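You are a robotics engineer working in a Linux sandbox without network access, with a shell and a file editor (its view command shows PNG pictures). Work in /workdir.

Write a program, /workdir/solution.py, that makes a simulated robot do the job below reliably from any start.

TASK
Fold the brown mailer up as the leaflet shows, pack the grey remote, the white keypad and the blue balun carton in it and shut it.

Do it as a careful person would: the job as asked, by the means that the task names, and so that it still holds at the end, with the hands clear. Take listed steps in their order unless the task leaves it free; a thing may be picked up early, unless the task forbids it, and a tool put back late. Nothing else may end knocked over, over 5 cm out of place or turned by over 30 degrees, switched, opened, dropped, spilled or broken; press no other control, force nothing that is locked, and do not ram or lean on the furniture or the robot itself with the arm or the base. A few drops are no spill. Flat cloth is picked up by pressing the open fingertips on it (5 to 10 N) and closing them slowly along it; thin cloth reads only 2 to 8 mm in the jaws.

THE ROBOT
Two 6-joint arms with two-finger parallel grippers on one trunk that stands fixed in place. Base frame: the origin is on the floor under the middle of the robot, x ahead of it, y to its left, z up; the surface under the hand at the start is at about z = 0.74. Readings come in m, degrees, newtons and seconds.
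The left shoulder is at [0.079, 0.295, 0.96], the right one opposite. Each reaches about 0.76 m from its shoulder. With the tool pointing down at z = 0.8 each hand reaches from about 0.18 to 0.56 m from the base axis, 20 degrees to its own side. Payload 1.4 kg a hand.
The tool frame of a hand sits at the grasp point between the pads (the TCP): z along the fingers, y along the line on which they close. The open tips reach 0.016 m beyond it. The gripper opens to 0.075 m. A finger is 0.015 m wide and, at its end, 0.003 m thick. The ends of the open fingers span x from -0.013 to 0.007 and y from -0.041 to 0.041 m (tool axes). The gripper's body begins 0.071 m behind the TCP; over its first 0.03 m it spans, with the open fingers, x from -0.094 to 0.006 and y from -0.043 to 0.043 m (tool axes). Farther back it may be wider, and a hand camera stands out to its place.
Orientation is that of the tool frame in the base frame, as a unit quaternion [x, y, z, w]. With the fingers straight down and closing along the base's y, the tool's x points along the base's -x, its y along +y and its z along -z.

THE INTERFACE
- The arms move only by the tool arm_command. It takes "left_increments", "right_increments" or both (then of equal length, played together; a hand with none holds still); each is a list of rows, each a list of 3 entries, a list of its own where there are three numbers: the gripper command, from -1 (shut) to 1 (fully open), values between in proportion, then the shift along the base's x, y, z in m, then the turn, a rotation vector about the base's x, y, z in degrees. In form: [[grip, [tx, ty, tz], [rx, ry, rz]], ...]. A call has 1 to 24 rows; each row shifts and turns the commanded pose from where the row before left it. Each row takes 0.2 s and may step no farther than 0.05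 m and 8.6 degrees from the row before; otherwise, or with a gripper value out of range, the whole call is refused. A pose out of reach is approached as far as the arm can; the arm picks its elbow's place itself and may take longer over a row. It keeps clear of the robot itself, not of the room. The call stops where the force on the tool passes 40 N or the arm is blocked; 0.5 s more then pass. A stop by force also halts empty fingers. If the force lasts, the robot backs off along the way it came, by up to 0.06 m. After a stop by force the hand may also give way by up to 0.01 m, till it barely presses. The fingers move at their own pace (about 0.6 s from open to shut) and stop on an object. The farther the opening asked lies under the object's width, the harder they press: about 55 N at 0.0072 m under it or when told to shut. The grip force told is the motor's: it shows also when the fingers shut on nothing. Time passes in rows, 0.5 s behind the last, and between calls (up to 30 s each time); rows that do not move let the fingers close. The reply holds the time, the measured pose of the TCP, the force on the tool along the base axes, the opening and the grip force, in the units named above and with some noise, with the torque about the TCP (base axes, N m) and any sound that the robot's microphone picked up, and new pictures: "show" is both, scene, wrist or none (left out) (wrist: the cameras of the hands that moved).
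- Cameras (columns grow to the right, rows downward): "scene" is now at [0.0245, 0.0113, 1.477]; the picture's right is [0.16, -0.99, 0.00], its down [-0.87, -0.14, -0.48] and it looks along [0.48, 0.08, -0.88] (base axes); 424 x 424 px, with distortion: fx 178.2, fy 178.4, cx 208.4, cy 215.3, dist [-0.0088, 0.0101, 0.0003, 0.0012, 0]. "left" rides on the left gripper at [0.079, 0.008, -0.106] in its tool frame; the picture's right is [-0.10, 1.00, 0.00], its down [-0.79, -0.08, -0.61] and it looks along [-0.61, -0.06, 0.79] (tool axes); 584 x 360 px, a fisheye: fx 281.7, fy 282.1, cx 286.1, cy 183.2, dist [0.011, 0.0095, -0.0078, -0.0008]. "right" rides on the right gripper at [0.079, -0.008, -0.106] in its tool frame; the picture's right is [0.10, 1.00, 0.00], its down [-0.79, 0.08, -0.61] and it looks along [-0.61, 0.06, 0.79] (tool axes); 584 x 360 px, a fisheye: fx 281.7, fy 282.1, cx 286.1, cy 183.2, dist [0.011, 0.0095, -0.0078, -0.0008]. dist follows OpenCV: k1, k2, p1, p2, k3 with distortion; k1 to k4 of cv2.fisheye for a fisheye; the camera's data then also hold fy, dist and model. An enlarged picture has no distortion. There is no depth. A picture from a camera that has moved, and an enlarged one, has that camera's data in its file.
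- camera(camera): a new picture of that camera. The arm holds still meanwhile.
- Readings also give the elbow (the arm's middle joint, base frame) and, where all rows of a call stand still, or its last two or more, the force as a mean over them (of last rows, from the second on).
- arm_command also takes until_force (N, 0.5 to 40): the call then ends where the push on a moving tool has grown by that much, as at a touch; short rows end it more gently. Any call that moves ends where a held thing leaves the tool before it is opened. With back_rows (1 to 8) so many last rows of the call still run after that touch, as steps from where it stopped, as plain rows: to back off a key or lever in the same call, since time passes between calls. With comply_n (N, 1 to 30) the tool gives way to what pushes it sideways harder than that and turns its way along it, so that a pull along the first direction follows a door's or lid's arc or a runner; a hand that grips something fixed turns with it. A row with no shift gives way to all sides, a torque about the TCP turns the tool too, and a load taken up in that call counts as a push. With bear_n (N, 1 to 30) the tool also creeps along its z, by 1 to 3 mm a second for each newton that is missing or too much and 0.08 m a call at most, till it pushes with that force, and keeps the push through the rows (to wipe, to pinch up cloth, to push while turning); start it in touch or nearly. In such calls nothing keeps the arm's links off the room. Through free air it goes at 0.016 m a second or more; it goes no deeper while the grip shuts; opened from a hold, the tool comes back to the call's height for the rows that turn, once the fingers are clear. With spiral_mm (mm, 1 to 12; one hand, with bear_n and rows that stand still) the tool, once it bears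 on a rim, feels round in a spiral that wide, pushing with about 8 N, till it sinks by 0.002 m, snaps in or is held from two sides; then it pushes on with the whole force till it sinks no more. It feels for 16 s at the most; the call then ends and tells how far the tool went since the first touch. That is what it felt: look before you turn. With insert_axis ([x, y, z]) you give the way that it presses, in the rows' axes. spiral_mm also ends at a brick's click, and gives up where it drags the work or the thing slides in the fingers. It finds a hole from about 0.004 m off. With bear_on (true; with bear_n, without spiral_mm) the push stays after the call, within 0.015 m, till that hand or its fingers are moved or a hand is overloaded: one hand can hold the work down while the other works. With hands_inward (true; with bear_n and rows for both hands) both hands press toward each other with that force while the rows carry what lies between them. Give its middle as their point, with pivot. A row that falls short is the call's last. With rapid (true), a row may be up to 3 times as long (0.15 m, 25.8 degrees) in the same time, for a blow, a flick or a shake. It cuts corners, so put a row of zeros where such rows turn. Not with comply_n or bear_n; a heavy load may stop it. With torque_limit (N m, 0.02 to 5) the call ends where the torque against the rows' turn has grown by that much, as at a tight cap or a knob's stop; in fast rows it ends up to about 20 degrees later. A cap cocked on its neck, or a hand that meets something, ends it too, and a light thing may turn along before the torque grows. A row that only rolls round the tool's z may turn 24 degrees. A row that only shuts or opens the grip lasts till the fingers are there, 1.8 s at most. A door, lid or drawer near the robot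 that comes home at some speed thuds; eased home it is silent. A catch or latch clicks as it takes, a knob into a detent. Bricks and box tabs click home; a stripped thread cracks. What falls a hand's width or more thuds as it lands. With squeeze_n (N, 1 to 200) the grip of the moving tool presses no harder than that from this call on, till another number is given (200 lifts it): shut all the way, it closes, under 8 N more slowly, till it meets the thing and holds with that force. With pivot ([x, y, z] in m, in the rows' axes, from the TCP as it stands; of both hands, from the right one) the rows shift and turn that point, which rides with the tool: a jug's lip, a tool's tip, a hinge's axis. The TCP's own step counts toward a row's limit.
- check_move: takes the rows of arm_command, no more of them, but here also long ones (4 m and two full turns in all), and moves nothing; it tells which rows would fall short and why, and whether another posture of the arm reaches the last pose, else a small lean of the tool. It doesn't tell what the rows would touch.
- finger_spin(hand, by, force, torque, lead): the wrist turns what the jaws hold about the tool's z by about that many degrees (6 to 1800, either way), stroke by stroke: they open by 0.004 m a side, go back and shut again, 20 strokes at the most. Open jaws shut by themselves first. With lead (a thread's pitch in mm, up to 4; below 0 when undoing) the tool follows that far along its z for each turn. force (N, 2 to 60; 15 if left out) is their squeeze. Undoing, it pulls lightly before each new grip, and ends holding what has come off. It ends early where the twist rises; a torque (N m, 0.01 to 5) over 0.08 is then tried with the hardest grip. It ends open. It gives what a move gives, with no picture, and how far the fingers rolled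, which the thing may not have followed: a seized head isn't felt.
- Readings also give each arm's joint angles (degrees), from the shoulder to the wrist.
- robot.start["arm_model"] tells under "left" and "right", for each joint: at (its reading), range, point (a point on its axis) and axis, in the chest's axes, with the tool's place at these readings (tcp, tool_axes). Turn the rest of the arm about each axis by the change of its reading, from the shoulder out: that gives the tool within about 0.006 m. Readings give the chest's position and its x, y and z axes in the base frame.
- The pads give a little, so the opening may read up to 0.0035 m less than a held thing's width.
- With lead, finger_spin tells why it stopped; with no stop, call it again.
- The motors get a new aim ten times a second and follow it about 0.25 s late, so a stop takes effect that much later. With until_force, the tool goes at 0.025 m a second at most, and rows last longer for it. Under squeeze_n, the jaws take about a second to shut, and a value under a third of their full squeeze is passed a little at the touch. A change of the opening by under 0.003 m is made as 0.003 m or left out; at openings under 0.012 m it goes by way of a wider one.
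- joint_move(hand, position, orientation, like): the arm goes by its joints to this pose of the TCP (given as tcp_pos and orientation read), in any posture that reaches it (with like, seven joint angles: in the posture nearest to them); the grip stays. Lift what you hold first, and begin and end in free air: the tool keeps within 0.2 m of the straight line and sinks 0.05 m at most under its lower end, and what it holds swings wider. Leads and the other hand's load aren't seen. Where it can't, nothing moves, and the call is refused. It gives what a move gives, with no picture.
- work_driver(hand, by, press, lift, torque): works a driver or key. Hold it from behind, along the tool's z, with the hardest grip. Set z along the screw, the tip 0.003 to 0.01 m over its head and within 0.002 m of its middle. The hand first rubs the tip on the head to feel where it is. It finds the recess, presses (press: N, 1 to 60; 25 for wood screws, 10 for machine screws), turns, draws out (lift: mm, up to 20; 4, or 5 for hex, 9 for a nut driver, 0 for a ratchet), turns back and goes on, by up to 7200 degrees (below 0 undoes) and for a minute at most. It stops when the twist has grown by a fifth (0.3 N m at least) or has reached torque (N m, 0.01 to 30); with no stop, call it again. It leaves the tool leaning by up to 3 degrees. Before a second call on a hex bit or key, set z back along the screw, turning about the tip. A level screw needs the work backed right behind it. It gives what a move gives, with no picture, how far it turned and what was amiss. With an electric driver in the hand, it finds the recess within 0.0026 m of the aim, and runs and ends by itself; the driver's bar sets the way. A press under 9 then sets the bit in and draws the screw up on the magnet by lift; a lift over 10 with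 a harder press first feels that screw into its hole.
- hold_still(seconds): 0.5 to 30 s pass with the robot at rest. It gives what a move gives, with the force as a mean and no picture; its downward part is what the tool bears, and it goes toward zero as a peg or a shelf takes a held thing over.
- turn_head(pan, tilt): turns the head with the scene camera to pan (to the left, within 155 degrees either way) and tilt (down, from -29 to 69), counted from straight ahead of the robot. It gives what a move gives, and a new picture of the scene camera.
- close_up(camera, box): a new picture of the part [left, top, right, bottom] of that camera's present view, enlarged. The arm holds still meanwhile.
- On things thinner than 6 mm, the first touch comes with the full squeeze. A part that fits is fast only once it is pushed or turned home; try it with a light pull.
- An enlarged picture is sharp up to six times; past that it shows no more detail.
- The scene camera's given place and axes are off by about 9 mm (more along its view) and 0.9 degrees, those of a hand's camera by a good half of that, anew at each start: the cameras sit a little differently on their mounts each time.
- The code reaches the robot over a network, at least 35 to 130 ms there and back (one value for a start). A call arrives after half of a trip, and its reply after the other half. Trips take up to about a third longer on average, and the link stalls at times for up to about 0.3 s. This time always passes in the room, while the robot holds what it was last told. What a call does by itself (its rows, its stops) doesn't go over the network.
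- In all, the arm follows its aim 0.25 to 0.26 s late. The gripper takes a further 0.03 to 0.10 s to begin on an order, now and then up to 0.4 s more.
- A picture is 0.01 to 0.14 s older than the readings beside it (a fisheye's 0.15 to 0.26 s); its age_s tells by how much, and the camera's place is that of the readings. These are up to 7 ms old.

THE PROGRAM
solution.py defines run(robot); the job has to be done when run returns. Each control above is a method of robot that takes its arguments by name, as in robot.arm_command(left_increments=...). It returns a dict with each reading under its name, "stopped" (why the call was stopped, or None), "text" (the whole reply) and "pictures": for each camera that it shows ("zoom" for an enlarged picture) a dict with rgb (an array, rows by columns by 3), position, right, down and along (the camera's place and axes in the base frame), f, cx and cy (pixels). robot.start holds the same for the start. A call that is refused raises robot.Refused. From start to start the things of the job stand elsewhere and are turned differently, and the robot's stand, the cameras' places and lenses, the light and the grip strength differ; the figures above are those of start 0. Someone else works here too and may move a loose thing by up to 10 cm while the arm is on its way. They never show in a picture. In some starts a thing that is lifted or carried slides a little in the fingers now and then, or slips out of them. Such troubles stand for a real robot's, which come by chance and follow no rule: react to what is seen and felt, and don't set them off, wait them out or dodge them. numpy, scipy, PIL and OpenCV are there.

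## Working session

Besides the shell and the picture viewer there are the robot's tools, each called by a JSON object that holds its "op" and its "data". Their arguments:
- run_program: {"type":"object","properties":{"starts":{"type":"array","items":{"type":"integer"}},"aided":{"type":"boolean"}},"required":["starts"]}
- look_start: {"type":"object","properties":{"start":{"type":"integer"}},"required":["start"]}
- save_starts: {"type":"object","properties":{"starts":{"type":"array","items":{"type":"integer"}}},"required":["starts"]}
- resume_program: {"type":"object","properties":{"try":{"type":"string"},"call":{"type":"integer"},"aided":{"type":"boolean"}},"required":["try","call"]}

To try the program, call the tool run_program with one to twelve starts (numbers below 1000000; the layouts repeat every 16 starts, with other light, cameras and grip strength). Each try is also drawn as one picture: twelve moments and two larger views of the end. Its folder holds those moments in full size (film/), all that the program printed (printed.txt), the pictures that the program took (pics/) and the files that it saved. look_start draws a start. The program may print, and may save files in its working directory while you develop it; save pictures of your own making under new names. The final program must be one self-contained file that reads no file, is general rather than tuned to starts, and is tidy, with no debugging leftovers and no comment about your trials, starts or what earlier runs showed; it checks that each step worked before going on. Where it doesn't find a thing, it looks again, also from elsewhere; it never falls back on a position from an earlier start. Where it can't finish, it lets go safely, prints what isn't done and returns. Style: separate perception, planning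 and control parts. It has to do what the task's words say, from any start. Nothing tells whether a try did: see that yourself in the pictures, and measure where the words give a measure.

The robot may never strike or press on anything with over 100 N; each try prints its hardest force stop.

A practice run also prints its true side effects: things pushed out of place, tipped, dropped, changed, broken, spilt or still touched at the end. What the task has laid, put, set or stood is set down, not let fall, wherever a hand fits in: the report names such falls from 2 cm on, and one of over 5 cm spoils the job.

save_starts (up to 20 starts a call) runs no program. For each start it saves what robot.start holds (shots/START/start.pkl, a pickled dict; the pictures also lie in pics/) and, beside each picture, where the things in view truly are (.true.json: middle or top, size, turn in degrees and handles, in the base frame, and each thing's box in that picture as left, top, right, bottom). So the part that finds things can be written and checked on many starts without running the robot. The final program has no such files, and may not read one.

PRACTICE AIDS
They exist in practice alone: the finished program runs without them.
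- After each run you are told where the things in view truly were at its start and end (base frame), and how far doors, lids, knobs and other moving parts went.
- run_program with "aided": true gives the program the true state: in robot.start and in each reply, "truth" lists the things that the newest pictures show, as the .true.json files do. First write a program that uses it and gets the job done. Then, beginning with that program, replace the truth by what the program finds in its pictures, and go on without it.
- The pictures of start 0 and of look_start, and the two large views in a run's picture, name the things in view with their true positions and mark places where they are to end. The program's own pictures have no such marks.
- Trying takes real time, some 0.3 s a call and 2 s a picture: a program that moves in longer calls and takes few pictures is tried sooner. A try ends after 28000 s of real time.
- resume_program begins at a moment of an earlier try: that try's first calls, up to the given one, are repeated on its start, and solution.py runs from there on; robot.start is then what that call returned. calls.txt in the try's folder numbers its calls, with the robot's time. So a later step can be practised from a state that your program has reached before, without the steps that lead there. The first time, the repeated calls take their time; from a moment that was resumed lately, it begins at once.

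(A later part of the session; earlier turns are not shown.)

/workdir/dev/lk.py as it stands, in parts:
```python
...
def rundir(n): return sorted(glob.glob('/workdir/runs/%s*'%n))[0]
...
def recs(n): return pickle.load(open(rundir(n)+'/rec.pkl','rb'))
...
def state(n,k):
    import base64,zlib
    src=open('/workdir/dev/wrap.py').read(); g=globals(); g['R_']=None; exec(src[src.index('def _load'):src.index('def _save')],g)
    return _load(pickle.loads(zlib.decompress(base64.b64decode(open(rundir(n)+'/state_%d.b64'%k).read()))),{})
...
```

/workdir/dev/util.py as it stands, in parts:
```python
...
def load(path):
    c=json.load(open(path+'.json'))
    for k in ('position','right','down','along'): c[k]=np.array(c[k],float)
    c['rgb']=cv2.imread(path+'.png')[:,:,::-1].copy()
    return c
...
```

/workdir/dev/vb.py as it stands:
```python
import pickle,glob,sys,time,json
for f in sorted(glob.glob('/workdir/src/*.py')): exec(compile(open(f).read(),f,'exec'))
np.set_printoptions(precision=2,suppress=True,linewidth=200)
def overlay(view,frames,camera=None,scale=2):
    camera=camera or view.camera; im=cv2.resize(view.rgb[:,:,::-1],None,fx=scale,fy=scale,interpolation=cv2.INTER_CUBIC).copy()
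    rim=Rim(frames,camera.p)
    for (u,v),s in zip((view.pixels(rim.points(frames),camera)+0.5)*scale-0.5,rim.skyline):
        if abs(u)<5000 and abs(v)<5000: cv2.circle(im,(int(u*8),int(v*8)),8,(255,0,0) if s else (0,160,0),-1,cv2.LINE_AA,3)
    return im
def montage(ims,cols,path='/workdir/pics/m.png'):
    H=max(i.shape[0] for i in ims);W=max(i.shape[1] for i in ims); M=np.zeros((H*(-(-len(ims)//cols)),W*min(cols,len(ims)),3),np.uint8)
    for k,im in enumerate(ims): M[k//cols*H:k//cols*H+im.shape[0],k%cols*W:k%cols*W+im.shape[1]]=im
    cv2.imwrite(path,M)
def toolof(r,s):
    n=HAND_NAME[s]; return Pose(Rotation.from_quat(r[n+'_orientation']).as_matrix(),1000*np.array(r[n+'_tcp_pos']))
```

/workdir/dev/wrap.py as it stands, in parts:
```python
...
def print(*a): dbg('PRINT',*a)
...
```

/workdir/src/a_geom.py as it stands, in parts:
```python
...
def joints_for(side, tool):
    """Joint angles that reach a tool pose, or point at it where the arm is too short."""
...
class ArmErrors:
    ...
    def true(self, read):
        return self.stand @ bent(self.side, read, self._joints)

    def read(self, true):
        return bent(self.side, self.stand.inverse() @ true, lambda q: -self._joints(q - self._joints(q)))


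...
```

```bash
cd /workdir; cat dev/tr.py; python3 dev/tr.py 094_start68 -1 415 446 floor 1 outerL topL innerL back bearL| cut -c1-170; echo; python3 dev/tr.py 094_start65 -1 294 325 floor 1 outerL topL innerL back bearL | cut -c1-170
```

```text
exec(open('/workdir/dev/lk.py').read().split("if __name__")[0])
np.set_printoptions(precision=0,suppress=True,linewidth=200)
def trace(run_,side,a,b,frame='floor',jaw=1,keys=()):
    ks=sorted(int(f.split('_')[-1][:-4]) for f in glob.glob(rundir(run_)+'/state_*.b64')); k,job,G,*_=state(run_,max([k for k in ks if k<=a and k>0] or [ks[-1]]))
    L=[L for L in looks(run_) if L['n']<=a]; P,f=(Pose(*L[-1]['out'][:2]),L[-1]['out'][2]) if L else (job.eyes.place,job.eyes.folds)
    for c in recs(run_):
        if a<=c['n']<=b and 'left_tcp_pos' in c['r']:
            rd=c['r']; n=HAND_NAME[side]; T=job.arms.errors[side].true(toolof(rd,side)); g=1000*rd[n+'_finger_gap']; po=Poses(side,P,f)
            t=c['box']; bx='' if not t else 'box %.0f %.0f %.0f'%(1000*t['centre'][0],1000*t['centre'][1],t['yaw'])+(' tilt%d'%t['tilt'] if t['tilt']>1 else '')
            print(c['n'],c['name'][:4],po.where(T,jaw*g/2,panel_frames(P,f)[frame]),'gap%.0f'%g,'F',P.R.T@rd[n+'_ft_force']*(side,1,1),' '.join('%s%s%.0f'%(k,'=' if k in c['fresh'] else '?',c['ang'].get(k,np.nan)) for k in keys),bx,(rd['stopped'] or '')[11:45],rd.get('heard',''))
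if __name__=='__main__' and sys.argv[0].endswith('tr.py'):
    a=sys.argv; trace(a[1],int(a[2]),int(a[3]),int(a[4]),a[5],int(a[6]),a[7:])
415 hold [234. -11.  82.] gap69 F [-1. -1.  3.] outerL=48 topL=-1 innerL=6 back=73 bearL=85 box 410 -10 -90  
416 arm_ [149. -11. 103.] gap69 F [ 3.  5. -1.] outerL=61 topL=1 innerL=7 back=73 bearL=85 box 410 -10 -90  
417 arm_ [103. -12. 113.] gap69 F [ 1.  2. -3.] outerL=84 topL=4 innerL=9 back=73 bearL=87 box 410 -10 -90  
418 arm_ [ 76. -12. 105.] gap69 F [ 5. -4.  3.] outerL=90 topL=19 innerL=18 back=73 bearL=91 box 410 -10 -90  
419 arm_ [ 51. -12.  88.] gap65 F [ 6. -5.  6.] outerL=90 topL=52 innerL=22 back=73 bearL=95 box 410 -10 -91  
420 arm_ [46. -9. 69.] gap55 F [ 2. -1.  0.] outerL=90 topL=63 innerL=38 back=74 bearL=99 box 411 -12 -91  
421 arm_ [51. -2. 48.] gap46 F [ 5. -7.  5.] outerL=90 topL=52 innerL=77 back=73 bearL=95 box 411 -12 -91  
422 arm_ [57.  9. 30.] gap41 F [ 2. -3.  4.] outerL=90 topL=39 innerL=107 back=74 bearL=92 box 413 -12 -91 row 3 (left hand): the held thing  
423 arm_ [57. 11. 29.] gap41 F [-1. -2.  9.] outerL=90 topL=39 innerL=107 back=74 bearL=92 box 414 -12 -91  
424 arm_ [60. 19. 29.] gap35 F [ 4. -2.  5.] outerL=91 topL=38 innerL=116 back=74 bearL=92 box 418 -15 -92 row 2 (left hand): the held thing  
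425 arm_ [56. 20. 30.] gap40 F [-2.  1.  4.] outerL=90 topL=38 innerL=111 back=74 bearL=92 box 419 -15 -92  
426 arm_ [63. 23. 29.] gap34 F [-0. -4. 14.] outerL=90 topL=39 innerL=114 back=75 bearL=91 box 421 -15 -92  
427 arm_ [68. 27. 31.] gap28 F [ 2. -3.  9.] outerL=90 topL=42 innerL=116 back=75 bearL=90 box 422 -16 -92  
428 arm_ [74. 27. 32.] gap20 F [-0. -5. 10.] outerL=90 topL=47 innerL=118 back=76 bearL=90 box 423 -16 -92  
429 arm_ [79. 28. 32.] gap14 F [-3. -3.  8.] outerL=90 topL=49 innerL=123 back=76 bearL=90 box 423 -16 -92  
430 arm_ [85. 27. 31.] gap8 F [-1. -4.  5.] outerL=90 topL=54 innerL=124 back=76 bearL=90 box 423 -16 -92  
431 hold [85. 27. 31.] gap8 F [-1. -3.  5.] outerL=90 topL=55 innerL=124 back=77 bearL=90 box 423 -16 -92  
432 arm_ [81. 29. 31.] gap17 F [-4. -3.  8.] outerL=90 topL=45 innerL=123 back=78 bearL=90 box 424 -14 -92  
433 arm_ [82. 34. 27.] gap16 F [-4. -5. 12.] outerL=90 topL=47 innerL=122 back=78 bearL=90 box 428 -13 -92  
434 arm_ [80. 35. 25.] gap18 F [ -1. -11.  22.] outerL=90 topL=45 innerL=122 back=79 bearL=90 box 430 -14 -92  
435 arm_ [82. 34. 23.] gap16 F [ -0. -10.  24.] outerL=90 topL=48 innerL=122 back=79 bearL=90 box 431 -14 -92  
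436 arm_ [80. 36. 27.] gap16 F [-1. -2. 13.] outerL=90 topL=50 innerL=121 back=80 bearL=90 box 431 -14 -92 row 3 (left hand): the held thing  
437 arm_ [85. 31. 20.] gap15 F [-7. -4. 26.] outerL=90 topL=52 innerL=119 back=80 bearL=90 box 430 -14 -92  
438 hold [86. 32. 20.] gap15 F [-6. -4. 26.] outerL=90 topL=56 innerL=116 back=80 bearL=90 box 430 -14 -93  
439 arm_ [89. 24. 22.] gap11 F [-1.  2. -4.] outerL=90 topL=58 innerL=120 back=81 bearL=90 box 425 -8 -90  
440 arm_ [91. 23. 23.] gap8 F [0. 1. 0.] outerL=90 topL=58 innerL=121 back=81 bearL=90 box 424 -8 -90  
441 hold [91. 23. 23.] gap8 F [ 0.  1. -1.] outerL=90 topL=58 innerL=121 back=81 bearL=90 box 424 -8 -90  
442 arm_ [90. 24. 21.] gap16 F [-6.  1.  4.] outerL=90 topL=55 innerL=121 back=81 bearL=90 box 427 -9 -90  
443 arm_ [90. 32. 23.] gap16 F [-0. -7. 19.] outerL=90 topL=60 innerL=117 back=81 bearL=90 box 430 -11 -91  
444 arm_ [90. 32. 19.] gap16 F [-1. -8. 28.] outerL=90 topL=65 innerL=112 back=82 bearL=90 box 431 -11 -91  
445 arm_ [91. 31. 16.] gap16 F [-1. -8. 29.] outerL=90 topL=69 innerL=108 back=82 bearL=90 box 431 -11 -91  
446 arm_ [87. 35. 23.] gap16 F [ 1. -7. 20.] outerL=90 topL=70 innerL=108 back=82 bearL=90 box 431 -11 -91 row 7 (left hand): the force on th 

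294 hold [235. -12.  80.] gap69 F [-1. -1.  3.] outerL=48 topL=2 innerL=3 back=78 bearL?86 box 404 -14 -91  
295 arm_ [149. -13. 101.] gap69 F [ 1.  4. -3.] outerL=62 topL=4 innerL=4 back=78 bearL=86 box 404 -14 -91  
296 arm_ [105. -13. 109.] gap69 F [ 1.  3. -3.] outerL=84 topL=7 innerL=5 back=78 bearL=88 box 404 -14 -91  
297 arm_ [ 77. -14. 101.] gap69 F [ 4. -6.  3.] outerL=90 topL=25 innerL=14 back=78 bearL=90 box 404 -14 -91  
298 arm_ [ 54. -13.  85.] gap65 F [ 8. -5.  8.] outerL=90 topL=57 innerL=17 back=78 bearL=94 box 404 -14 -91  
299 arm_ [ 49. -11.  66.] gap55 F [ 3. -2.  1.] outerL=90 topL=67 innerL=35 back=79 bearL=96 box 405 -15 -92  
300 arm_ [54. -5. 44.] gap45 F [ 4. -6.  5.] outerL=90 topL=66 innerL=64 back=79 bearL=95 box 405 -15 -92  
301 arm_ [63.  8. 25.] gap39 F [ 4. -5.  3.] outerL=90 topL=60 innerL=91 back=79 bearL=93 box 406 -15 -92  
302 arm_ [68. 12. 20.] gap39 F [ 4. -5.  2.] outerL=90 topL=58 innerL=100 back=79 bearL=92 box 407 -14 -92  
303 arm_ [75. 18. 22.] gap33 F [-3. -0.  2.] outerL=90 topL=56 innerL=106 back=79 bearL=91 box 409 -15 -92  
304 arm_ [80. 21. 23.] gap23 F [ 2. -3.  1.] outerL=90 topL=55 innerL=114 back=80 bearL=91 box 409 -15 -92 row 1 (left hand): the held thing  
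305 arm_ [86. 22. 24.] gap15 F [-3.  2. -3.] outerL=90 topL=54 innerL=120 back=80 bearL=90 box 410 -16 -92  
306 arm_ [89. 21. 24.] gap11 F [ 2. -2.  0.] outerL=90 topL=55 innerL=121 back=80 bearL=90 box 410 -15 -92 row 1 (left hand): the held thing  
307 arm_ [91. 21. 24.] gap8 F [-0.  0.  1.] outerL=90 topL=57 innerL=123 back=80 bearL=90 box 410 -15 -92  
308 hold [92. 21. 24.] gap8 F [ 0. -0.  1.] outerL=90 topL=57 innerL=122 back=81 bearL=90 box 410 -15 -92  
309 arm_ [93. 23. 22.] gap16 F [-3. -0.  2.] outerL=90 topL=56 innerL=121 back=81 bearL=90 box 410 -12 -92  
310 arm_ [93. 28. 21.] gap17 F [ 1. -6. 16.] outerL=90 topL=58 innerL=120 back=81 bearL=90 box 413 -14 -92  
311 arm_ [93. 29. 20.] gap17 F [  3. -12.  26.] outerL=90 topL=63 innerL=115 back=81 bearL=90 box 414 -14 -92  
312 arm_ [93. 29. 17.] gap16 F [ 1. -8. 28.] outerL=90 topL=68 innerL=110 back=82 bearL=90 box 414 -14 -92  
313 arm_ [94. 27. 15.] gap16 F [-0. -9. 28.] outerL=90 topL=69 innerL=109 back=82 bearL=90 box 414 -14 -92  
314 hold [94. 27. 14.] gap16 F [-0. -7. 27.] outerL=90 topL=69 innerL=109 back=82 bearL=90 box 414 -14 -92  
315 arm_ [91. 21. 22.] gap13 F [-0.  1. -6.] outerL=90 topL=63 innerL=113 back=82 bearL=90 box 409 -11 -91  
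316 arm_ [94. 20. 22.] gap8 F [ 1. -0. -5.] outerL=90 topL=64 innerL=116 back=82 bearL=90 box 408 -12 -91  
317 hold [94. 20. 22.] gap8 F [-0.  1. -5.] outerL=90 topL=64 innerL=116 back=82 bearL=90 box 408 -12 -91  
318 arm_ [96. 22. 20.] gap16 F [-4.  0.  1.] outerL=90 topL=62 innerL=118 back=82 bearL=90 box 409 -12 -91  
319 arm_ [95. 29. 21.] gap16 F [-1. -6. 15.] outerL=90 topL=65 innerL=114 back=82 bearL=90 box 413 -14 -92  
320 arm_ [95. 29. 19.] gap16 F [  1. -10.  25.] outerL=90 topL=71 innerL=109 back=82 bearL=90 box 413 -14 -92  
321 arm_ [94. 29. 17.] gap16 F [ 2. -9. 28.] outerL=90 topL=78 innerL=102 back=83 bearL=90 box 413 -14 -92  
322 arm_ [95. 26. 12.] gap16 F [ 1. -6. 27.] outerL=90 topL=85 innerL=96 back=84 bearL=90 box 413 -14 -92  click, click
323 hold [95. 25. 11.] gap16 F [ 1. -4. 26.] outerL=90 topL=90 innerL=90 back=84 bearL=90 box 413 -14 -92  
324 arm_ [85. 27. 32.] gap24 F [-1.  2. -3.] outerL=90 topL=90 innerL=89 back=87 bearL=90 box 412 -13 -92  
325 arm_ [ 85. -26.  83.] gap24 F [-2.  4. -2.] outerL=90 topL=90 innerL=89 back=88 bearL=90 box 412 -13 -92  
```

```bash
cd /workdir; python3 dev/tr.py 094_start65 1 215 235 floor 0 back bearR lid wingR | cut -c1-150; python3 dev/tr.py 094_start65 -1 257 292 floor 0 back bearL outerL | cut -c1-150;  python3 dev/tr.py 094_start68 -1 377 390 floor 0 back bearL outerL | cut -c1-150
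```

```text
216 arm_ [199.  -9.  78.] gap0 F [-1. -0. -3.] back=80 bearR=-1 lid=2 wingR=0 box 455 13 -67  
217 arm_ [ 253. -281.  175.] gap0 F [3. 5. 0.] back?80 bearR?-1 lid?2 wingR?0 box 455 13 -67  
218 arm_ [ 253. -283.  175.] gap0 F [ 1.  1. -1.] back=80 bearR?-1 lid=2 wingR?0 box 455 13 -67  
219 hold [ 253. -283.  175.] gap0 F [ 0.  2. -1.] back=80 bearR?-1 lid=2 wingR=0 box 455 13 -67  
220 arm_ [ 253. -283.  175.] gap0 F [ 1.  1. -2.] back=80 bearR?-1 lid=2 wingR?0 box 455 13 -67  
221 arm_ [ 253. -283.  175.] gap0 F [ 1.  1. -1.] back=79 bearR?-1 lid=2 wingR?0 box 457 13 -67  
222 arm_ [ 253. -283.  175.] gap0 F [ 1.  1. -1.] back=78 bearR?-1 lid=2 wingR?0 box 465 14 -67  
223 arm_ [ 253. -283.  175.] gap0 F [ 1.  1. -0.] back=77 bearR?-1 lid=2 wingR?0 box 410 -12 -90  
225 arm_ [204. -45.  16.] gap0 F [-3. -4.  2.] back=77 bearR=-1 lid?2 wingR=0 box 409 -12 -90  
226 hold [200. -47.  20.] gap0 F [-5. -9.  2.] back=77 bearR=-1 lid?2 wingR=0 box 409 -12 -90  
227 arm_ [202. -41.  19.] gap0 F [-5. -8.  2.] back=77 bearR=-1 lid?2 wingR=0 box 409 -12 -90  
228 hold [203. -40.  19.] gap0 F [-6. -9.  3.] back=77 bearR=-1 lid?2 wingR=0 box 409 -12 -90  
229 arm_ [199. -43.  19.] gap0 F [ 7.  9. -3.] back=77 bearR=-1 lid?2 wingR=0 box 409 -12 -90  
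230 arm_ [152. -37.  18.] gap0 F [ 5.  8. -4.] back=77 bearR=-1 lid?2 wingR=0 box 409 -12 -90  
231 arm_ [ 77. -47.  27.] gap0 F [ 1. -4.  3.] back=72 bearR=145 lid=2 wingR=0 box 406 -13 -91  
232 hold [ 80. -47.  26.] gap0 F [ 1. -2.  3.] back=72 bearR=145 lid=2 wingR=0 box 406 -13 -91  
233 arm_ [ 131. -113.   87.] gap0 F [-0.  1. -3.] back=72 bearR=86 lid?2 wingR=0 box 406 -13 -91  
234 arm_ [ 254. -278.  175.] gap0 F [ 0.  1. -1.] back=72 bearR=86 lid=2 wingR?0 box 406 -13 -91  
258 arm_ [176.  87.  19.] gap0 F [-0. -2.  2.] back=74 bearL=-1 outerL=0 box 405 -12 -90  
259 hold [175.  85.  19.] gap0 F [0. 3. 1.] back=74 bearL=-1 outerL=0 box 405 -12 -90  
260 arm_ [129.  74.  19.] gap0 F [ 1.  9. -4.] back=74 bearL=-0 outerL=0 box 405 -12 -90  
261 arm_ [64. 36. 28.] gap0 F [ 3. -4.  3.] back=71 bearL=146 outerL=0 box 404 -11 -90  
262 hold [67. 37. 26.] gap0 F [ 2. -4.  2.] back=71 bearL=145 outerL=0 box 404 -11 -90  
263 arm_ [140.  -5.  86.] gap0 F [-1. -0. -4.] back=71 bearL=86 outerL=0 box 404 -11 -90  
264 arm_ [336. -99. 173.] gap0 F [-1. -4. -2.] back=71 bearL=86 outerL=0 box 404 -11 -90  
266 arm_ [131. -83.  95.] gap0 F [1. 1. 2.] back=71 bearL=86 outerL=0 box 404 -11 -90  
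267 hold [129. -78.  98.] gap0 F [1. 0. 3.] back=71 bearL=86 outerL=0 box 404 -11 -90  
268 arm_ [131. -85.  26.] gap0 F [1. 1. 3.] back=71 bearL=86 outerL=0 box 404 -11 -90  
269 arm_ [ 68. -33.  31.] gap0 F [ 2. -3.  2.] back=72 bearL=86 outerL=0 box 406 -11 -90  
270 hold [ 67. -36.  32.] gap0 F [ 1. -2.  0.] back=72 bearL=86 outerL=0 box 405 -10 -90  
271 arm_ [141.  10.  92.] gap0 F [-1.  0. -3.] back=72 bearL=86 outerL=0 box 405 -10 -90  
272 arm_ [ 339. -103.  175.] gap0 F [-1.  2. -1.] back=72 bearL=86 outerL=0 box 405 -10 -90  
274 arm_ [204. 119. 120.] gap0 F [-0. -6.  1.] back=72 bearL=86 outerL?0 box 405 -10 -90  
275 hold [202. 121. 121.] gap0 F [-1. -6.  1.] back=72 bearL=86 outerL?0 box 405 -10 -90  
276 arm_ [123. 120. 121.] gap0 F [ 0. -7.  0.] back=72 bearL=86 outerL?0 box 405 -10 -90  
277 arm_ [124.  45. 134.] gap0 F [ 1.  7. -0.] back=92 bearL=86 outerL?0 box 405 -10 -90  
278 hold [124.  45. 134.] gap0 F [ 1.  5. -1.] back=92 bearL=86 outerL?0 box 405 -10 -90  
279 arm_ [203. 112. 124.] gap0 F [-2. -7.  0.] back=81 bearL=86 outerL?0 box 405 -10 -90  
280 arm_ [ 338. -102.  174.] gap0 F [-1.  5. -0.] back=81 bearL=86 outerL?0 box 405 -10 -90  
282 arm_ [273. -19.  67.] gap0 F [ 0. -0.  2.] back=81 bearL=86 outerL?0 box 405 -10 -90  
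283 arm_ [272. -14.  69.] gap0 F [-0.  0.  3.] back=81 bearL?86 outerL=0 box 405 -14 -90 tilt6  
284 arm_ [263. -19.  14.] gap0 F [ 1. -1.  2.] back=81 bearL?86 outerL=0 box 404 -14 -90 tilt6  
285 hold [264. -15.  14.] gap0 F [ 1. -1.  3.] back=81 bearL?86 outerL=0 box 404 -14 -90 tilt6  
286 arm_ [192. -16.   5.] gap0 F [ 3.  2. -4.] back=80 bearL=86 outerL=7 box 406 -16 -91 tilt6  
287 arm_ [163. -16.   2.] gap0 F [11. -2.  5.] back=79 bearL=86 outerL=8 box 405 -12 -91  
288 arm_ [100. -14.  56.] gap0 F [ 2. -1. -3.] back=79 bearL=89 outerL=88 box 404 -15 -92  
289 hold [100. -13.  56.] gap0 F [ 3.  2. -4.] back=79 bearL=89 outerL=89 box 404 -15 -92  
290 arm_ [273. -13.  35.] gap0 F [-2. -1.  3.] back=78 bearL=86 outerL?89 box 404 -14 -92  
291 arm_ [336. -98. 173.] gap0 F [ 0. -0. -2.] back=78 bearL=86 outerL=48 box 404 -14 -92  
378 arm_ [271. -19.  67.] gap0 F [0. 0. 2.] back=80 bearL=85 outerL?0 box 410 -9 -90  
379 arm_ [270. -13.  69.] gap0 F [1. 0. 3.] back=79 bearL=85 outerL?0 box 409 -14 -90 tilt5  
380 arm_ [260. -17.  14.] gap0 F [ 1. -1.  2.] back=79 bearL?85 outerL=0 box 409 -12 -90 tilt6  
381 hold [262. -13.  14.] gap0 F [ 0. -0.  3.] back=79 bearL?85 outerL=0 box 409 -12 -90 tilt6  
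382 arm_ [261. -12.  15.] gap0 F [-1. -2.  2.] back=79 bearL?85 outerL=0 box 409 -12 -90 tilt6  
383 hold [261. -12.  15.] gap0 F [-1. -2.  2.] back=79 bearL?85 outerL=0 box 409 -12 -90 tilt6  
384 arm_ [200. -15.   8.] gap0 F [-1. -3.  2.] back=78 bearL=85 outerL=5 box 411 -15 -90 tilt6 row 7 (left hand): the force on th 
385 arm_ [238. -31.  51.] gap0 F [-0.  1. -4.] back=78 bearL?85 outerL=0 box 411 -15 -90 tilt6  
386 arm_ [ 337. -104.  173.] gap0 F [-0.  1. -2.] back=78 bearL=85 outerL?0 box 411 -15 -90 tilt6  
387 arm_ [ 340. -108.  175.] gap0 F [ 0. -0. -2.] back=78 bearL=85 outerL?0 box 412 -16 -91  
388 arm_ [ 340. -108.  175.] gap0 F [-0. -1. -3.] back=75 bearL=85 outerL?0 box 412 -16 -91  
389 arm_ [ 340. -108.  175.] gap0 F [ 1. -0. -2.] back?75 bearL?85 outerL=-0 box 412 -16 -91  
```

```bash
cd /workdir; python3 dev/tr.py 094_start65 -1 185 214 floor 0 back lid front wingL | cut -c1-150; for s in 66 67 68 70; do grep -A3 -E '^> (raise_back|fold_back)' runs/094_start$s/log.txt | grep look | cut -c1-120; done; sed -n '/^-- front/,/^-- back/p' runs/094_start64/log.txt | cut -c1-130
```

```text
186 arm_ [154. 168. 101.] gap60 F [ 1. -3.  2.] back=17 lid?-0 front=72 wingL=0 box 455 15 -65  
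187 hold [151. 170. 105.] gap60 F [ 0. -6.  2.] back=17 lid?-0 front=72 wingL=0 box 455 15 -65  
188 arm_ [150. 170. 102.] gap60 F [1. 0. 3.] back=17 lid?-0 front=72 wingL=0 box 455 15 -65  
189 hold [149. 170. 102.] gap60 F [ 2. -0.  2.] back=17 lid?-0 front=72 wingL=0 box 455 15 -65  
190 arm_ [149. 169.  42.] gap60 F [1. 0. 3.] back=17 lid=-0 front=72 wingL=0 box 455 15 -65  
191 arm_ [ 56. 168.  48.] gap60 F [ 7. -6.  3.] back=25 lid=0 front=72 wingL=9 box 457 15 -66  
192 arm_ [ 74.  29. 119.] gap60 F [-2.  9. -5.] back=90 lid=0 front=72 wingL=6 box 457 15 -67  
193 hold [ 74.  29. 119.] gap60 F [-1.  7. -4.] back=90 lid=0 front=72 wingL=6 box 457 15 -66  
194 arm_ [170. 122.  99.] gap60 F [-2.  5. -4.] back=46 lid?0 front=72 wingL=6 box 457 15 -66  
195 arm_ [344.  -5. 172.] gap60 F [ 1.  2. -0.] back=46 lid=1 front=72 wingL?6 box 457 15 -66  
197 arm_ [347.  -8. 173.] gap60 F [-0.  4. -0.] back=46 lid=1 front=72 wingL?6 box 455 14 -67  
198 arm_ [347.  -8. 173.] gap60 F [-1.  2. -2.] back=46 lid=1 front=72 wingL?6 box 455 14 -67  
199 arm_ [347.  -8. 173.] gap60 F [-0.  3. -0.] back=46 lid=1 front=72 wingL?6 box 455 14 -67  
200 hold [347.  -8. 173.] gap60 F [-1.  3.  0.] back=46 lid=1 front=72 wingL?6 box 455 14 -67  
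201 arm_ [347.  -8. 173.] gap60 F [ 1.  2. -0.] back=46 lid=1 front=72 wingL?6 box 455 14 -67  
202 arm_ [347.  -8. 173.] gap60 F [ 0.  0. -0.] back=45 lid=1 front=72 wingL?6 box 455 14 -67 row 7 (right hand): the force on t 
203 arm_ [347.  -8. 173.] gap60 F [-0.  1.  0.] back=45 lid=1 front=72 wingL?6 box 455 14 -67  
204 arm_ [347.  -8. 173.] gap60 F [1. 1. 1.] back=45 lid=1 front=72 wingL?6 box 455 14 -67  
206 arm_ [187. 158.  69.] gap0 F [-0. -6.  1.] back?45 lid?1 front?72 wingL=6 box 455 14 -67  
207 hold [185. 154.  74.] gap0 F [-1.  3.  0.] back?45 lid?1 front?72 wingL=6 box 455 14 -67  
208 arm_ [185. 153.  76.] gap0 F [ 1. -2. -2.] back?45 lid?1 front?72 wingL=6 box 455 14 -67  
209 hold [184. 154.  76.] gap0 F [-1.  8. -1.] back?45 lid?1 front?72 wingL=6 box 455 14 -67  
210 arm_ [ 67. 152.  74.] gap0 F [ 1. -3.  2.] back=50 lid=1 front?72 wingL=7 box 455 14 -67  
211 arm_ [ 73. -35.  73.] gap0 F [0. 6. 1.] back?50 lid=15 front?72 wingL=6 box 455 14 -67  
212 hold [ 72. -36.  72.] gap0 F [1. 3. 1.] back?50 lid=13 front?72 wingL=6 box 455 14 -67  
213 arm_ [185.  98. 112.] gap0 F [-2.  9. -2.] back?50 lid?13 front?72 wingL=6 box 455 14 -67  
214 arm_ [343.  -7. 176.] gap0 F [1. 3. 2.] back=81 lid=2 front=72 wingL=6 box 455 14 -67  
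  look #366  (448,20,-67) q0.89 err 1,-2,-0.1 back=49/46
  look #423  (433,11,-62) q0.97 err 0,-1,-0.0 front=73/73 back=80/81 lid=9/5 wingL=6/6
  look #387  (455,16,-60) q0.92 err -1,-2,0.1 back=50/46
  look #407  (454,16,-60) q0.98 err -1,-2,0.0 front=82/81 back=80/81 lid=5/3 bearL=0/-1?
  look #286  (448,15,-68) q0.89 err -1,0,0.2 back=51/46
  look #305  (447,15,-68) q0.98 err -1,-0,-0.1 front=74/74 back=79/80 lid=3/1 wingL=7/5?
  look #315  (448,18,-63) q0.88 err -1,-1,0.3 back=50/46
  look #335  (447,18,-63) q0.98 err -1,-0,-0.0 front=76/76 back=79/80 lid=4/1 bearL=-0/-1? wingL=7/6
-- front #315
> press -1 back panel #315-322 t446 
  look #323  (441,5,-67) q0.94 err -2,-0,-0.6 
> peel 7 13 #323-332 t462 False
> peel 4 13 #332-342 t482 True
> reach_under_front #342-350 t492 
> press -1 floor, clear of the front #350-358 t502 
  look #359  (442,6,-66) q0.89 err -1,-1,-0.6 front=11/21 back=5/4 fearR=8/0
> fold_front 0 #359-362 t519 
  look #364  (444,5,-65) q0.93 err -1,-1,-0.4 front=75/74 back=5/4 fearR=2/-0?
-- back #366
```

```bash
cd /workdir; for s in 64 66 67 68 70; do echo -n "$s: "; grep -B3 -A40 '^-- the blank in the middle' runs/094_start$s/log.txt | sed '/^-- front/,$d' | grep look | sed -E 's/.*(\([0-9,-]+\)).*/\1/' | tr '\n' ' '; echo; done; sed -n '1,/^-- the blank/p' runs/094_start66/log.txt | cut -c1-150 | grep -v '  look' | head -60
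```

```text
64: (387,156,-91) (412,77,-81) (441,5,-67) 
66: (434,37,-73) (443,19,-70) 
67: (474,-49,18) (383,14,18) (371,17,7) (368,15,-3) (370,15,-16) (368,13,-28) (362,18,-42) (398,3,-40) (422,10,-43) (441,21,-56) (443,15,-61) (444,15,-62) 
68: (283,27,-105) (385,42,-109) (362,29,-93) (390,27,-94) (408,24,-91) (414,22,-87) (421,20,-83) (434,12,-75) (439,13,-73) (442,13,-71) 
70: (472,9,63) (457,17,40) (428,31,12) (435,39,-6) (397,25,-24) (358,39,-51) (417,3,-45) (447,24,-59) (441,13,-66) 
-- calibration #0
  item #6 remote (670,324,40) 
  item #7 keypad (472,-290,-5) 
  item #8 balun carton (662,-138,123) 
> look_round #8-46 t70 
gauge [-3.8 12.   0. ] 2.0
  item #49 remote (652,332,42) err -1,5,-1
  item #50 keypad (476,-284,-4) err 3,-1,-4
  item #51 balun carton (658,-128,125) err 1,-1,0
-- the remote out of the way #51
> slide  #51-61 t89 
  item #66 remote (592,310,42) err -2,4,-1
> take -1 remote (0, -15, 15, -30, 30) #68-80 t110 
> put_down (590,336,-60) #80-85 t119 
  item #91 remote (594,338,120) err -3,-4,0
  item #96 remote (592,334,119) err -6,-0,-1
> take -1 remote (0, -15, 15, -30, 30) #93-105 t143 
> put_down (590,336,120) #105-110 t148 
  item #116 remote (590,338,120) err -2,-1,-1
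-- the keypad out of the way #118
  item #121 keypad (470,-284,-1) err -3,-1,-1
> take 1 keypad (0, -15, 15, -30, 30) #118-130 t172 
> put_down (506,-312,-105) #130-135 t180 
  item #142 keypad (510,-318,69) err 1,3,-7
-- the balun carton out of the way #143
> slide  #143-153 t204 
  item #160 balun carton (600,-156,125) err -0,0,0
> take 1 balun carton (0, -15, 15, -30, 30) #160-170 SETBACK a finger came down on something beside the balun carton
PRINT Setback, the balun carton out of the way: a finger came down on something beside the balun carton
> withdraw #170-173 t230 
> take 1 balun carton (0, -15, 15, -30, 30) #180-189 SETBACK a finger came down on something beside the balun carton
PRINT Setback, the balun carton out of the way: a finger came down on something beside the balun carton
> withdraw #189-192 t254 
> take 1 balun carton (0, -15, 15, -30, 30) #199-212 t278 
  NOTE 213 right hand out of reach, approached as far as the arm can : row 4 (row 4: the arm can't take that pose from this posture; short by 0.005 m 
  NOTE 214 right hand out of reach, approached as far as the arm can : row 1 (row 1: the arm can't take that pose from this posture; short by 0.036 m 
  NOTE 215 right hand out of reach, approached as far as the arm can : row 1 (row 1: the arm can't take that pose from this posture; short by 0.005 m 
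> put_down (398,0,-45) #212-219 t288 
  item #227 balun carton (496,-74,84) err -0,3,0
> take 1 balun carton (0, -15, 15, -30, 30) #227-239 t311 
> put_down (398,0,-15) #239-244 t319 
  item #252 balun carton (400,-2,168) err -2,0,0
> take 1 balun carton (0, -15, 15, -30, 30) #252-265 t344 
> put_down (398,-360,-90) #265-270 t352 
  item #278 balun carton (398,-356,93) err -1,-1,1
-- the blank in the middle #278
```

```bash
cd /workdir; cat > /tmp/q.py <<'EOF'
exec(open('/workdir/dev/lk.py').read().split("if __name__")[0])
np.set_printoptions(precision=0,suppress=True,linewidth=200)
k,job,G,*_=state('094_start66',143)
for c in recs('094_start66'):
    if (166<=c['n']<=171 or 186<=c['n']<=189 or 206<=c['n']<=218) and 'left_tcp_pos' in c['r']:
        rd=c['r']; T=job.arms.errors[1].true(toolof(rd,1)); t=c['items']['blue balun carton']
        print(c['n'],c['name'][:4],T.p,'z',T.R[:,2]*100,'y',T.R[:,1]*100,'q',joints_for(1,toolof(rd,1)),'gap%.0f'%(1000*rd['right_finger_gap']),'F',np.array(rd['right_ft_force']),G['gauge'](1000*np.array(t['centre'])),t['yaw'],(rd['stopped'] or '')[11:45])
EOF
python3 /tmp/q.py; grep -E 'item|take|put_' runs/094_start64/log.txt | head -24 | cut -c1-120
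```

```text
166 hold [ 593. -152.  782.] z [ 30. -41. -86.] y [-80. -59.   0.] q [ 26.  73.  44.  60. 120. -96.] gap75 F [1. 1. 1.] [ 600. -156.  748.] -147.0 
167 arm_ [ 597. -155.  782.] z [ 29. -41. -86.] y [-81. -59.   0.] q [ 26.  75.  40.  62. 120. -96.] gap75 F [-10.  -5.   2.] [ 600. -156.  748.] -147.0 
168 hold [ 597. -155.  782.] z [ 29. -41. -86.] y [-81. -59.   1.] q [ 26.  75.  40.  63. 120. -96.] gap75 F [-10.  -5.   1.] [ 600. -156.  748.] -147.0 
169 arm_ [ 596. -154.  778.] z [ 29. -40. -87.] y [-81. -59.   0.] q [ 26.  75.  41.  61. 120. -96.] gap75 F [10.  5. -3.] [ 600. -156.  748.] -147.0 
170 arm_ [ 597. -153.  772.] z [ 30. -40. -87.] y [-81. -59.  -1.] q [ 26.  75.  41.  60. 120. -96.] gap75 F [10.  6. -3.] [ 600. -156.  748.] -147.0 row 3 (right hand): the force on t
171 arm_ [ 583. -132.  832.] z [ 30. -40. -87.] y [-81. -59.  -1.] q [ 28.  70.  38.  70. 120. -93.] gap75 F [ 2. -0. -2.] [ 600. -156.  748.] -147.0 
186 hold [ 595. -151.  784.] z [ 29. -39. -87.] y [-81. -59.  -1.] q [ 26.  74.  42.  61. 119. -96.] gap75 F [-1.  0.  2.] [ 600. -156.  748.] -147.0 
187 arm_ [ 598. -153.  782.] z [ 29. -40. -87.] y [-81. -59.  -0.] q [ 26.  75.  39.  62. 120. -96.] gap75 F [-4. -2.  2.] [ 600. -156.  748.] -147.0 
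188 hold [ 597. -154.  781.] z [ 29. -41. -87.] y [-81. -59.   0.] q [ 26.  75.  40.  62. 120. -96.] gap75 F [3. 2. 0.] [ 600. -156.  748.] -147.0 
189 arm_ [ 597. -155.  777.] z [ 29. -41. -87.] y [-81. -58.   1.] q [ 26.  76.  39.  62. 120. -96.] gap75 F [ 8.  4. -1.] [ 600. -156.  748.] -147.0 row 2 (right hand): the force on t
206 arm_ [ 596. -155.  782.] z [ 28. -42. -86.] y [-83. -56.   0.] q [ 26.  77.  35.  66. 121. -94.] gap75 F [-10.  -6.   2.] [ 600. -156.  748.] -147.0 
207 hold [ 595. -155.  782.] z [ 28. -42. -86.] y [-83. -55.   1.] q [ 26.  78.  35.  66. 120. -93.] gap75 F [-9. -5.  2.] [ 600. -156.  748.] -147.0 
208 arm_ [ 593. -153.  779.] z [ 27. -41. -87.] y [-83. -56.   0.] q [ 26.  77.  37.  65. 120. -93.] gap75 F [ 9.  5. -3.] [ 600. -156.  748.] -147.0 
209 arm_ [ 597. -151.  759.] z [ 29. -41. -87.] y [-83. -56.  -1.] q [ 26.  79.  37.  62. 120. -93.] gap75 F [-7. -4.  0.] [ 600. -156.  748.] -147.0 row 7 (right hand): the force on t
210 arm_ [ 594. -154.  763.] z [ 28. -41. -87.] y [-83. -56.   0.] q [ 26.  78.  38.  62. 120. -94.] gap75 F [ 9.  6. -2.] [ 600. -156.  748.] -147.0 
211 arm_ [ 594. -154.  768.] z [ 27. -42. -87.] y [-82. -57.   1.] q [ 26.  79.  36.  65. 120. -94.] gap49 F [-3. -1.  1.] [ 600. -157.  752.] -147.0 
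212 arm_ [ 595. -154.  793.] z [ 27. -42. -87.] y [-82. -57.   1.] q [ 26.  76.  35.  68. 120. -94.] gap49 F [ 8.  5. -2.] [ 599. -158.  776.] -147.0 
213 arm_ [ 567. -133.  791.] z [ 20. -31. -93.] y [-96. -24. -12.] q [ 27.  85.  14.  82. 112. -71.] gap49 F [ 3.  0. -3.] [ 574. -134.  774.] -168.0 
214 arm_ [ 555. -126.  790.] z [ 18. -32. -93.] y [-97. -21. -12.] q [ 28.  82.  20.  80. 112. -67.] gap49 F [ 4.  1. -3.] [ 559. -128.  771.] -170.0 
215 arm_ [ 549. -125.  790.] z [ 16. -30. -94.] y [-98. -15. -12.] q [ 28.  82.  18.  82. 110. -64.] gap49 F [ 3.  1. -2.] [ 553. -126.  772.] -173.0 
216 arm_ [ 540. -121.  792.] z [ 14. -28. -95.] y [-99.  -7. -12.] q [ 28.  81.  21.  82. 108. -59.] gap49 F [-3. -3.  2.] [ 546. -123.  775.] -178.0 
217 arm_ [485. -75. 779.] z [  7. -27. -96.] y [-98.  14. -11.] q [ 35.  85.  14.  89. 105. -40.] gap49 F [-2. -1.  2.] [493. -75. 762.] 170.0 
218 arm_ [482. -76. 774.] z [  5. -27. -96.] y [-99.  15.  -9.] q [ 34.  84.  16.  88. 104. -40.] gap68 F [ 2.  1. -3.] [493. -74. 751.] 172.0 
  item #6 remote (310,380,102) 
  item #7 keypad (378,-272,0) 
  item #8 balun carton (590,-232,102) 
  item #49 remote (294,382,101) err -2,2,-2
  item #50 keypad (376,-256,-4) err 0,-1,-5
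  item #51 balun carton None 
  item #51 balun carton None 
  item #57 remote (294,378,105) err 2,1,2
  item #59 balun carton None 
  item #59 balun carton None 
  item #100 remote (294,382,105) err -2,2,2
  item #102 balun carton None 
  item #102 balun carton None 
  item #110 balun carton (582,-212,104) err 0,-2,1
  item #156 remote (298,382,103) err -1,7,-0
> take -1 remote (0, -15, 15, -30, 30) #153-165 t239 
> put_down (266,408,-90) #165-171 t250 
  item #177 remote (270,344,96) err -0,-2,-2
  item #182 remote None 
  item #185 remote (270,346,96) err 2,-3,-2
> take -1 remote (0, -15, 15, -30, 30) #179-195 t281 
> put_down (266,408,-90) #195-201 t292 
  item #207 remote (264,408,89) err -1,2,-2
  item #212 keypad (380,-254,1) err 7,2,-0
```

```bash
cd /workdir; ls runs/094_start64/pics | head -40 | tr '\n' ' '; cat runs/094_start64/pics/$(ls runs/094_start64/pics | grep json | sed -n 3p) | head -c 600; for s in 64 65 66 67 68 70; do echo; echo -n "$s: "; grep 'item.*None' runs/094_start$s/log.txt | awk '{printf "%s %s; ",$2,$3}'; done
```

```text
000_left.json 000_left.png 000_right.json 000_right.png 000_scene.json 000_scene.png 002_scene.json 002_scene.png 003_zoom.json 003_zoom.png 004_zoom.json 004_zoom.png 005_zoom.json 005_zoom.png 006_zoom.json 006_zoom.png 007_zoom.json 007_zoom.png 008_zoom.json 008_zoom.png 012_right.json 012_right.png 015_right.json 015_right.png 019_right.json 019_right.png 023_right.json 023_right.png 026_right.json 026_right.png 030_right.json 030_right.png 036_left.json 036_left.png 040_left.json 040_left.png 044_left.json 044_left.png 048_left.json 048_left.png {"position": [0.0222, 0.0129, 1.4751], "right": [0.1863, -0.9825, 0.0], "down": [-0.873, -0.1655, -0.4589], "along": [0.4508, 0.0855, -0.8885], "f": 186.3, "cx": 208.4, "cy":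 215.3, "fy": 186.5, "dist": [-0.0088, 0.0101, 0.0003, 0.0012, 0], "model": "radial", "age_s": 0.023}
64: #51 balun; #51 balun; #59 balun; #59 balun; #102 balun; #102 balun; #182 remote; 
65: #391 remote; 
66: 
67: 
68: 
70: #79 balun; 
```

```bash
cd /workdir; python3 - <<'EOF'
exec(open('/workdir/dev/lk.py').read().split("if __name__")[0])
import os
def pic(run,n):
    # pictures are numbered by call
    fs=sorted(glob.glob(rundir(run)+'/pics/*.png')); return fs
fs=pic('094_start64',0); print([os.path.basename(f)[:-4] for f in fs[18:45]])
print([ (c['n'],c['name']) for c in recs('094_start64') if c['pics']][18:45])
EOF
```

```text
['044_left', '048_left', '051_left', '055_left', '058_zoom', '059_zoom', '060_zoom', '061_zoom', '062_zoom', '064_scene', '065_zoom', '066_zoom', '067_zoom', '068_zoom', '069_zoom', '070_zoom', '074_right', '077_right', '081_right', '085_right', '089_right', '092_right', '097_left', '101_left', '105_left', '108_left', '112_left']
[(42, 'camera'), (45, 'camera'), (47, 'close_up'), (48, 'close_up'), (49, 'close_up'), (50, 'close_up'), (51, 'close_up'), (53, 'turn_head'), (54, 'close_up'), (55, 'close_up'), (56, 'close_up'), (57, 'close_up'), (58, 'close_up'), (59, 'close_up'), (62, 'camera'), (65, 'camera'), (68, 'camera'), (71, 'camera'), (74, 'camera'), (77, 'camera'), (81, 'camera'), (84, 'camera'), (87, 'camera'), (90, 'camera'), (93, 'camera'), (96, 'camera'), (98, 'close_up')]
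```

```bash
cd /workdir; cat > dev/it.py <<'EOF'
exec(open('/workdir/dev/lk.py').read().split("if __name__")[0])
import os
def picture(run,n):
    fs=sorted(glob.glob(rundir(run)+'/pics/*.png'))[3:]; ns=[c['n'] for c in recs(run) if c['pics'] and c['n']>0]; f=fs[ns.index(n)]
    d=json.load(open(f[:-3]+'json')); d['rgb']=cv2.imread(f)[:,:,::-1].copy(); d['file']=f; return d
EOF
python3 - <<'EOF'
exec(open('/workdir/dev/it.py').read())
ims=[]
for run,ns in (('094_start64',(48,51,182)),('094_start65',(390,391)),('094_start70',(79,))):
    for n in ns:
        d=picture(run,n); print(d['file'][-14:],d['rgb'].shape); ims.append(cv2.resize(d['rgb'][:,:,::-1],(424,424*d['rgb'].shape[0]//d['rgb'].shape[1])))
montage(ims,3)
EOF
```

```text
s/059_zoom.png (424, 424, 3)
s/062_zoom.png (424, 424, 3)
s/211_left.png (360, 584, 3)
s/438_zoom.png (424, 424, 3)
s/439_zoom.png (424, 424, 3)
/096_right.png (360, 584, 3)
```

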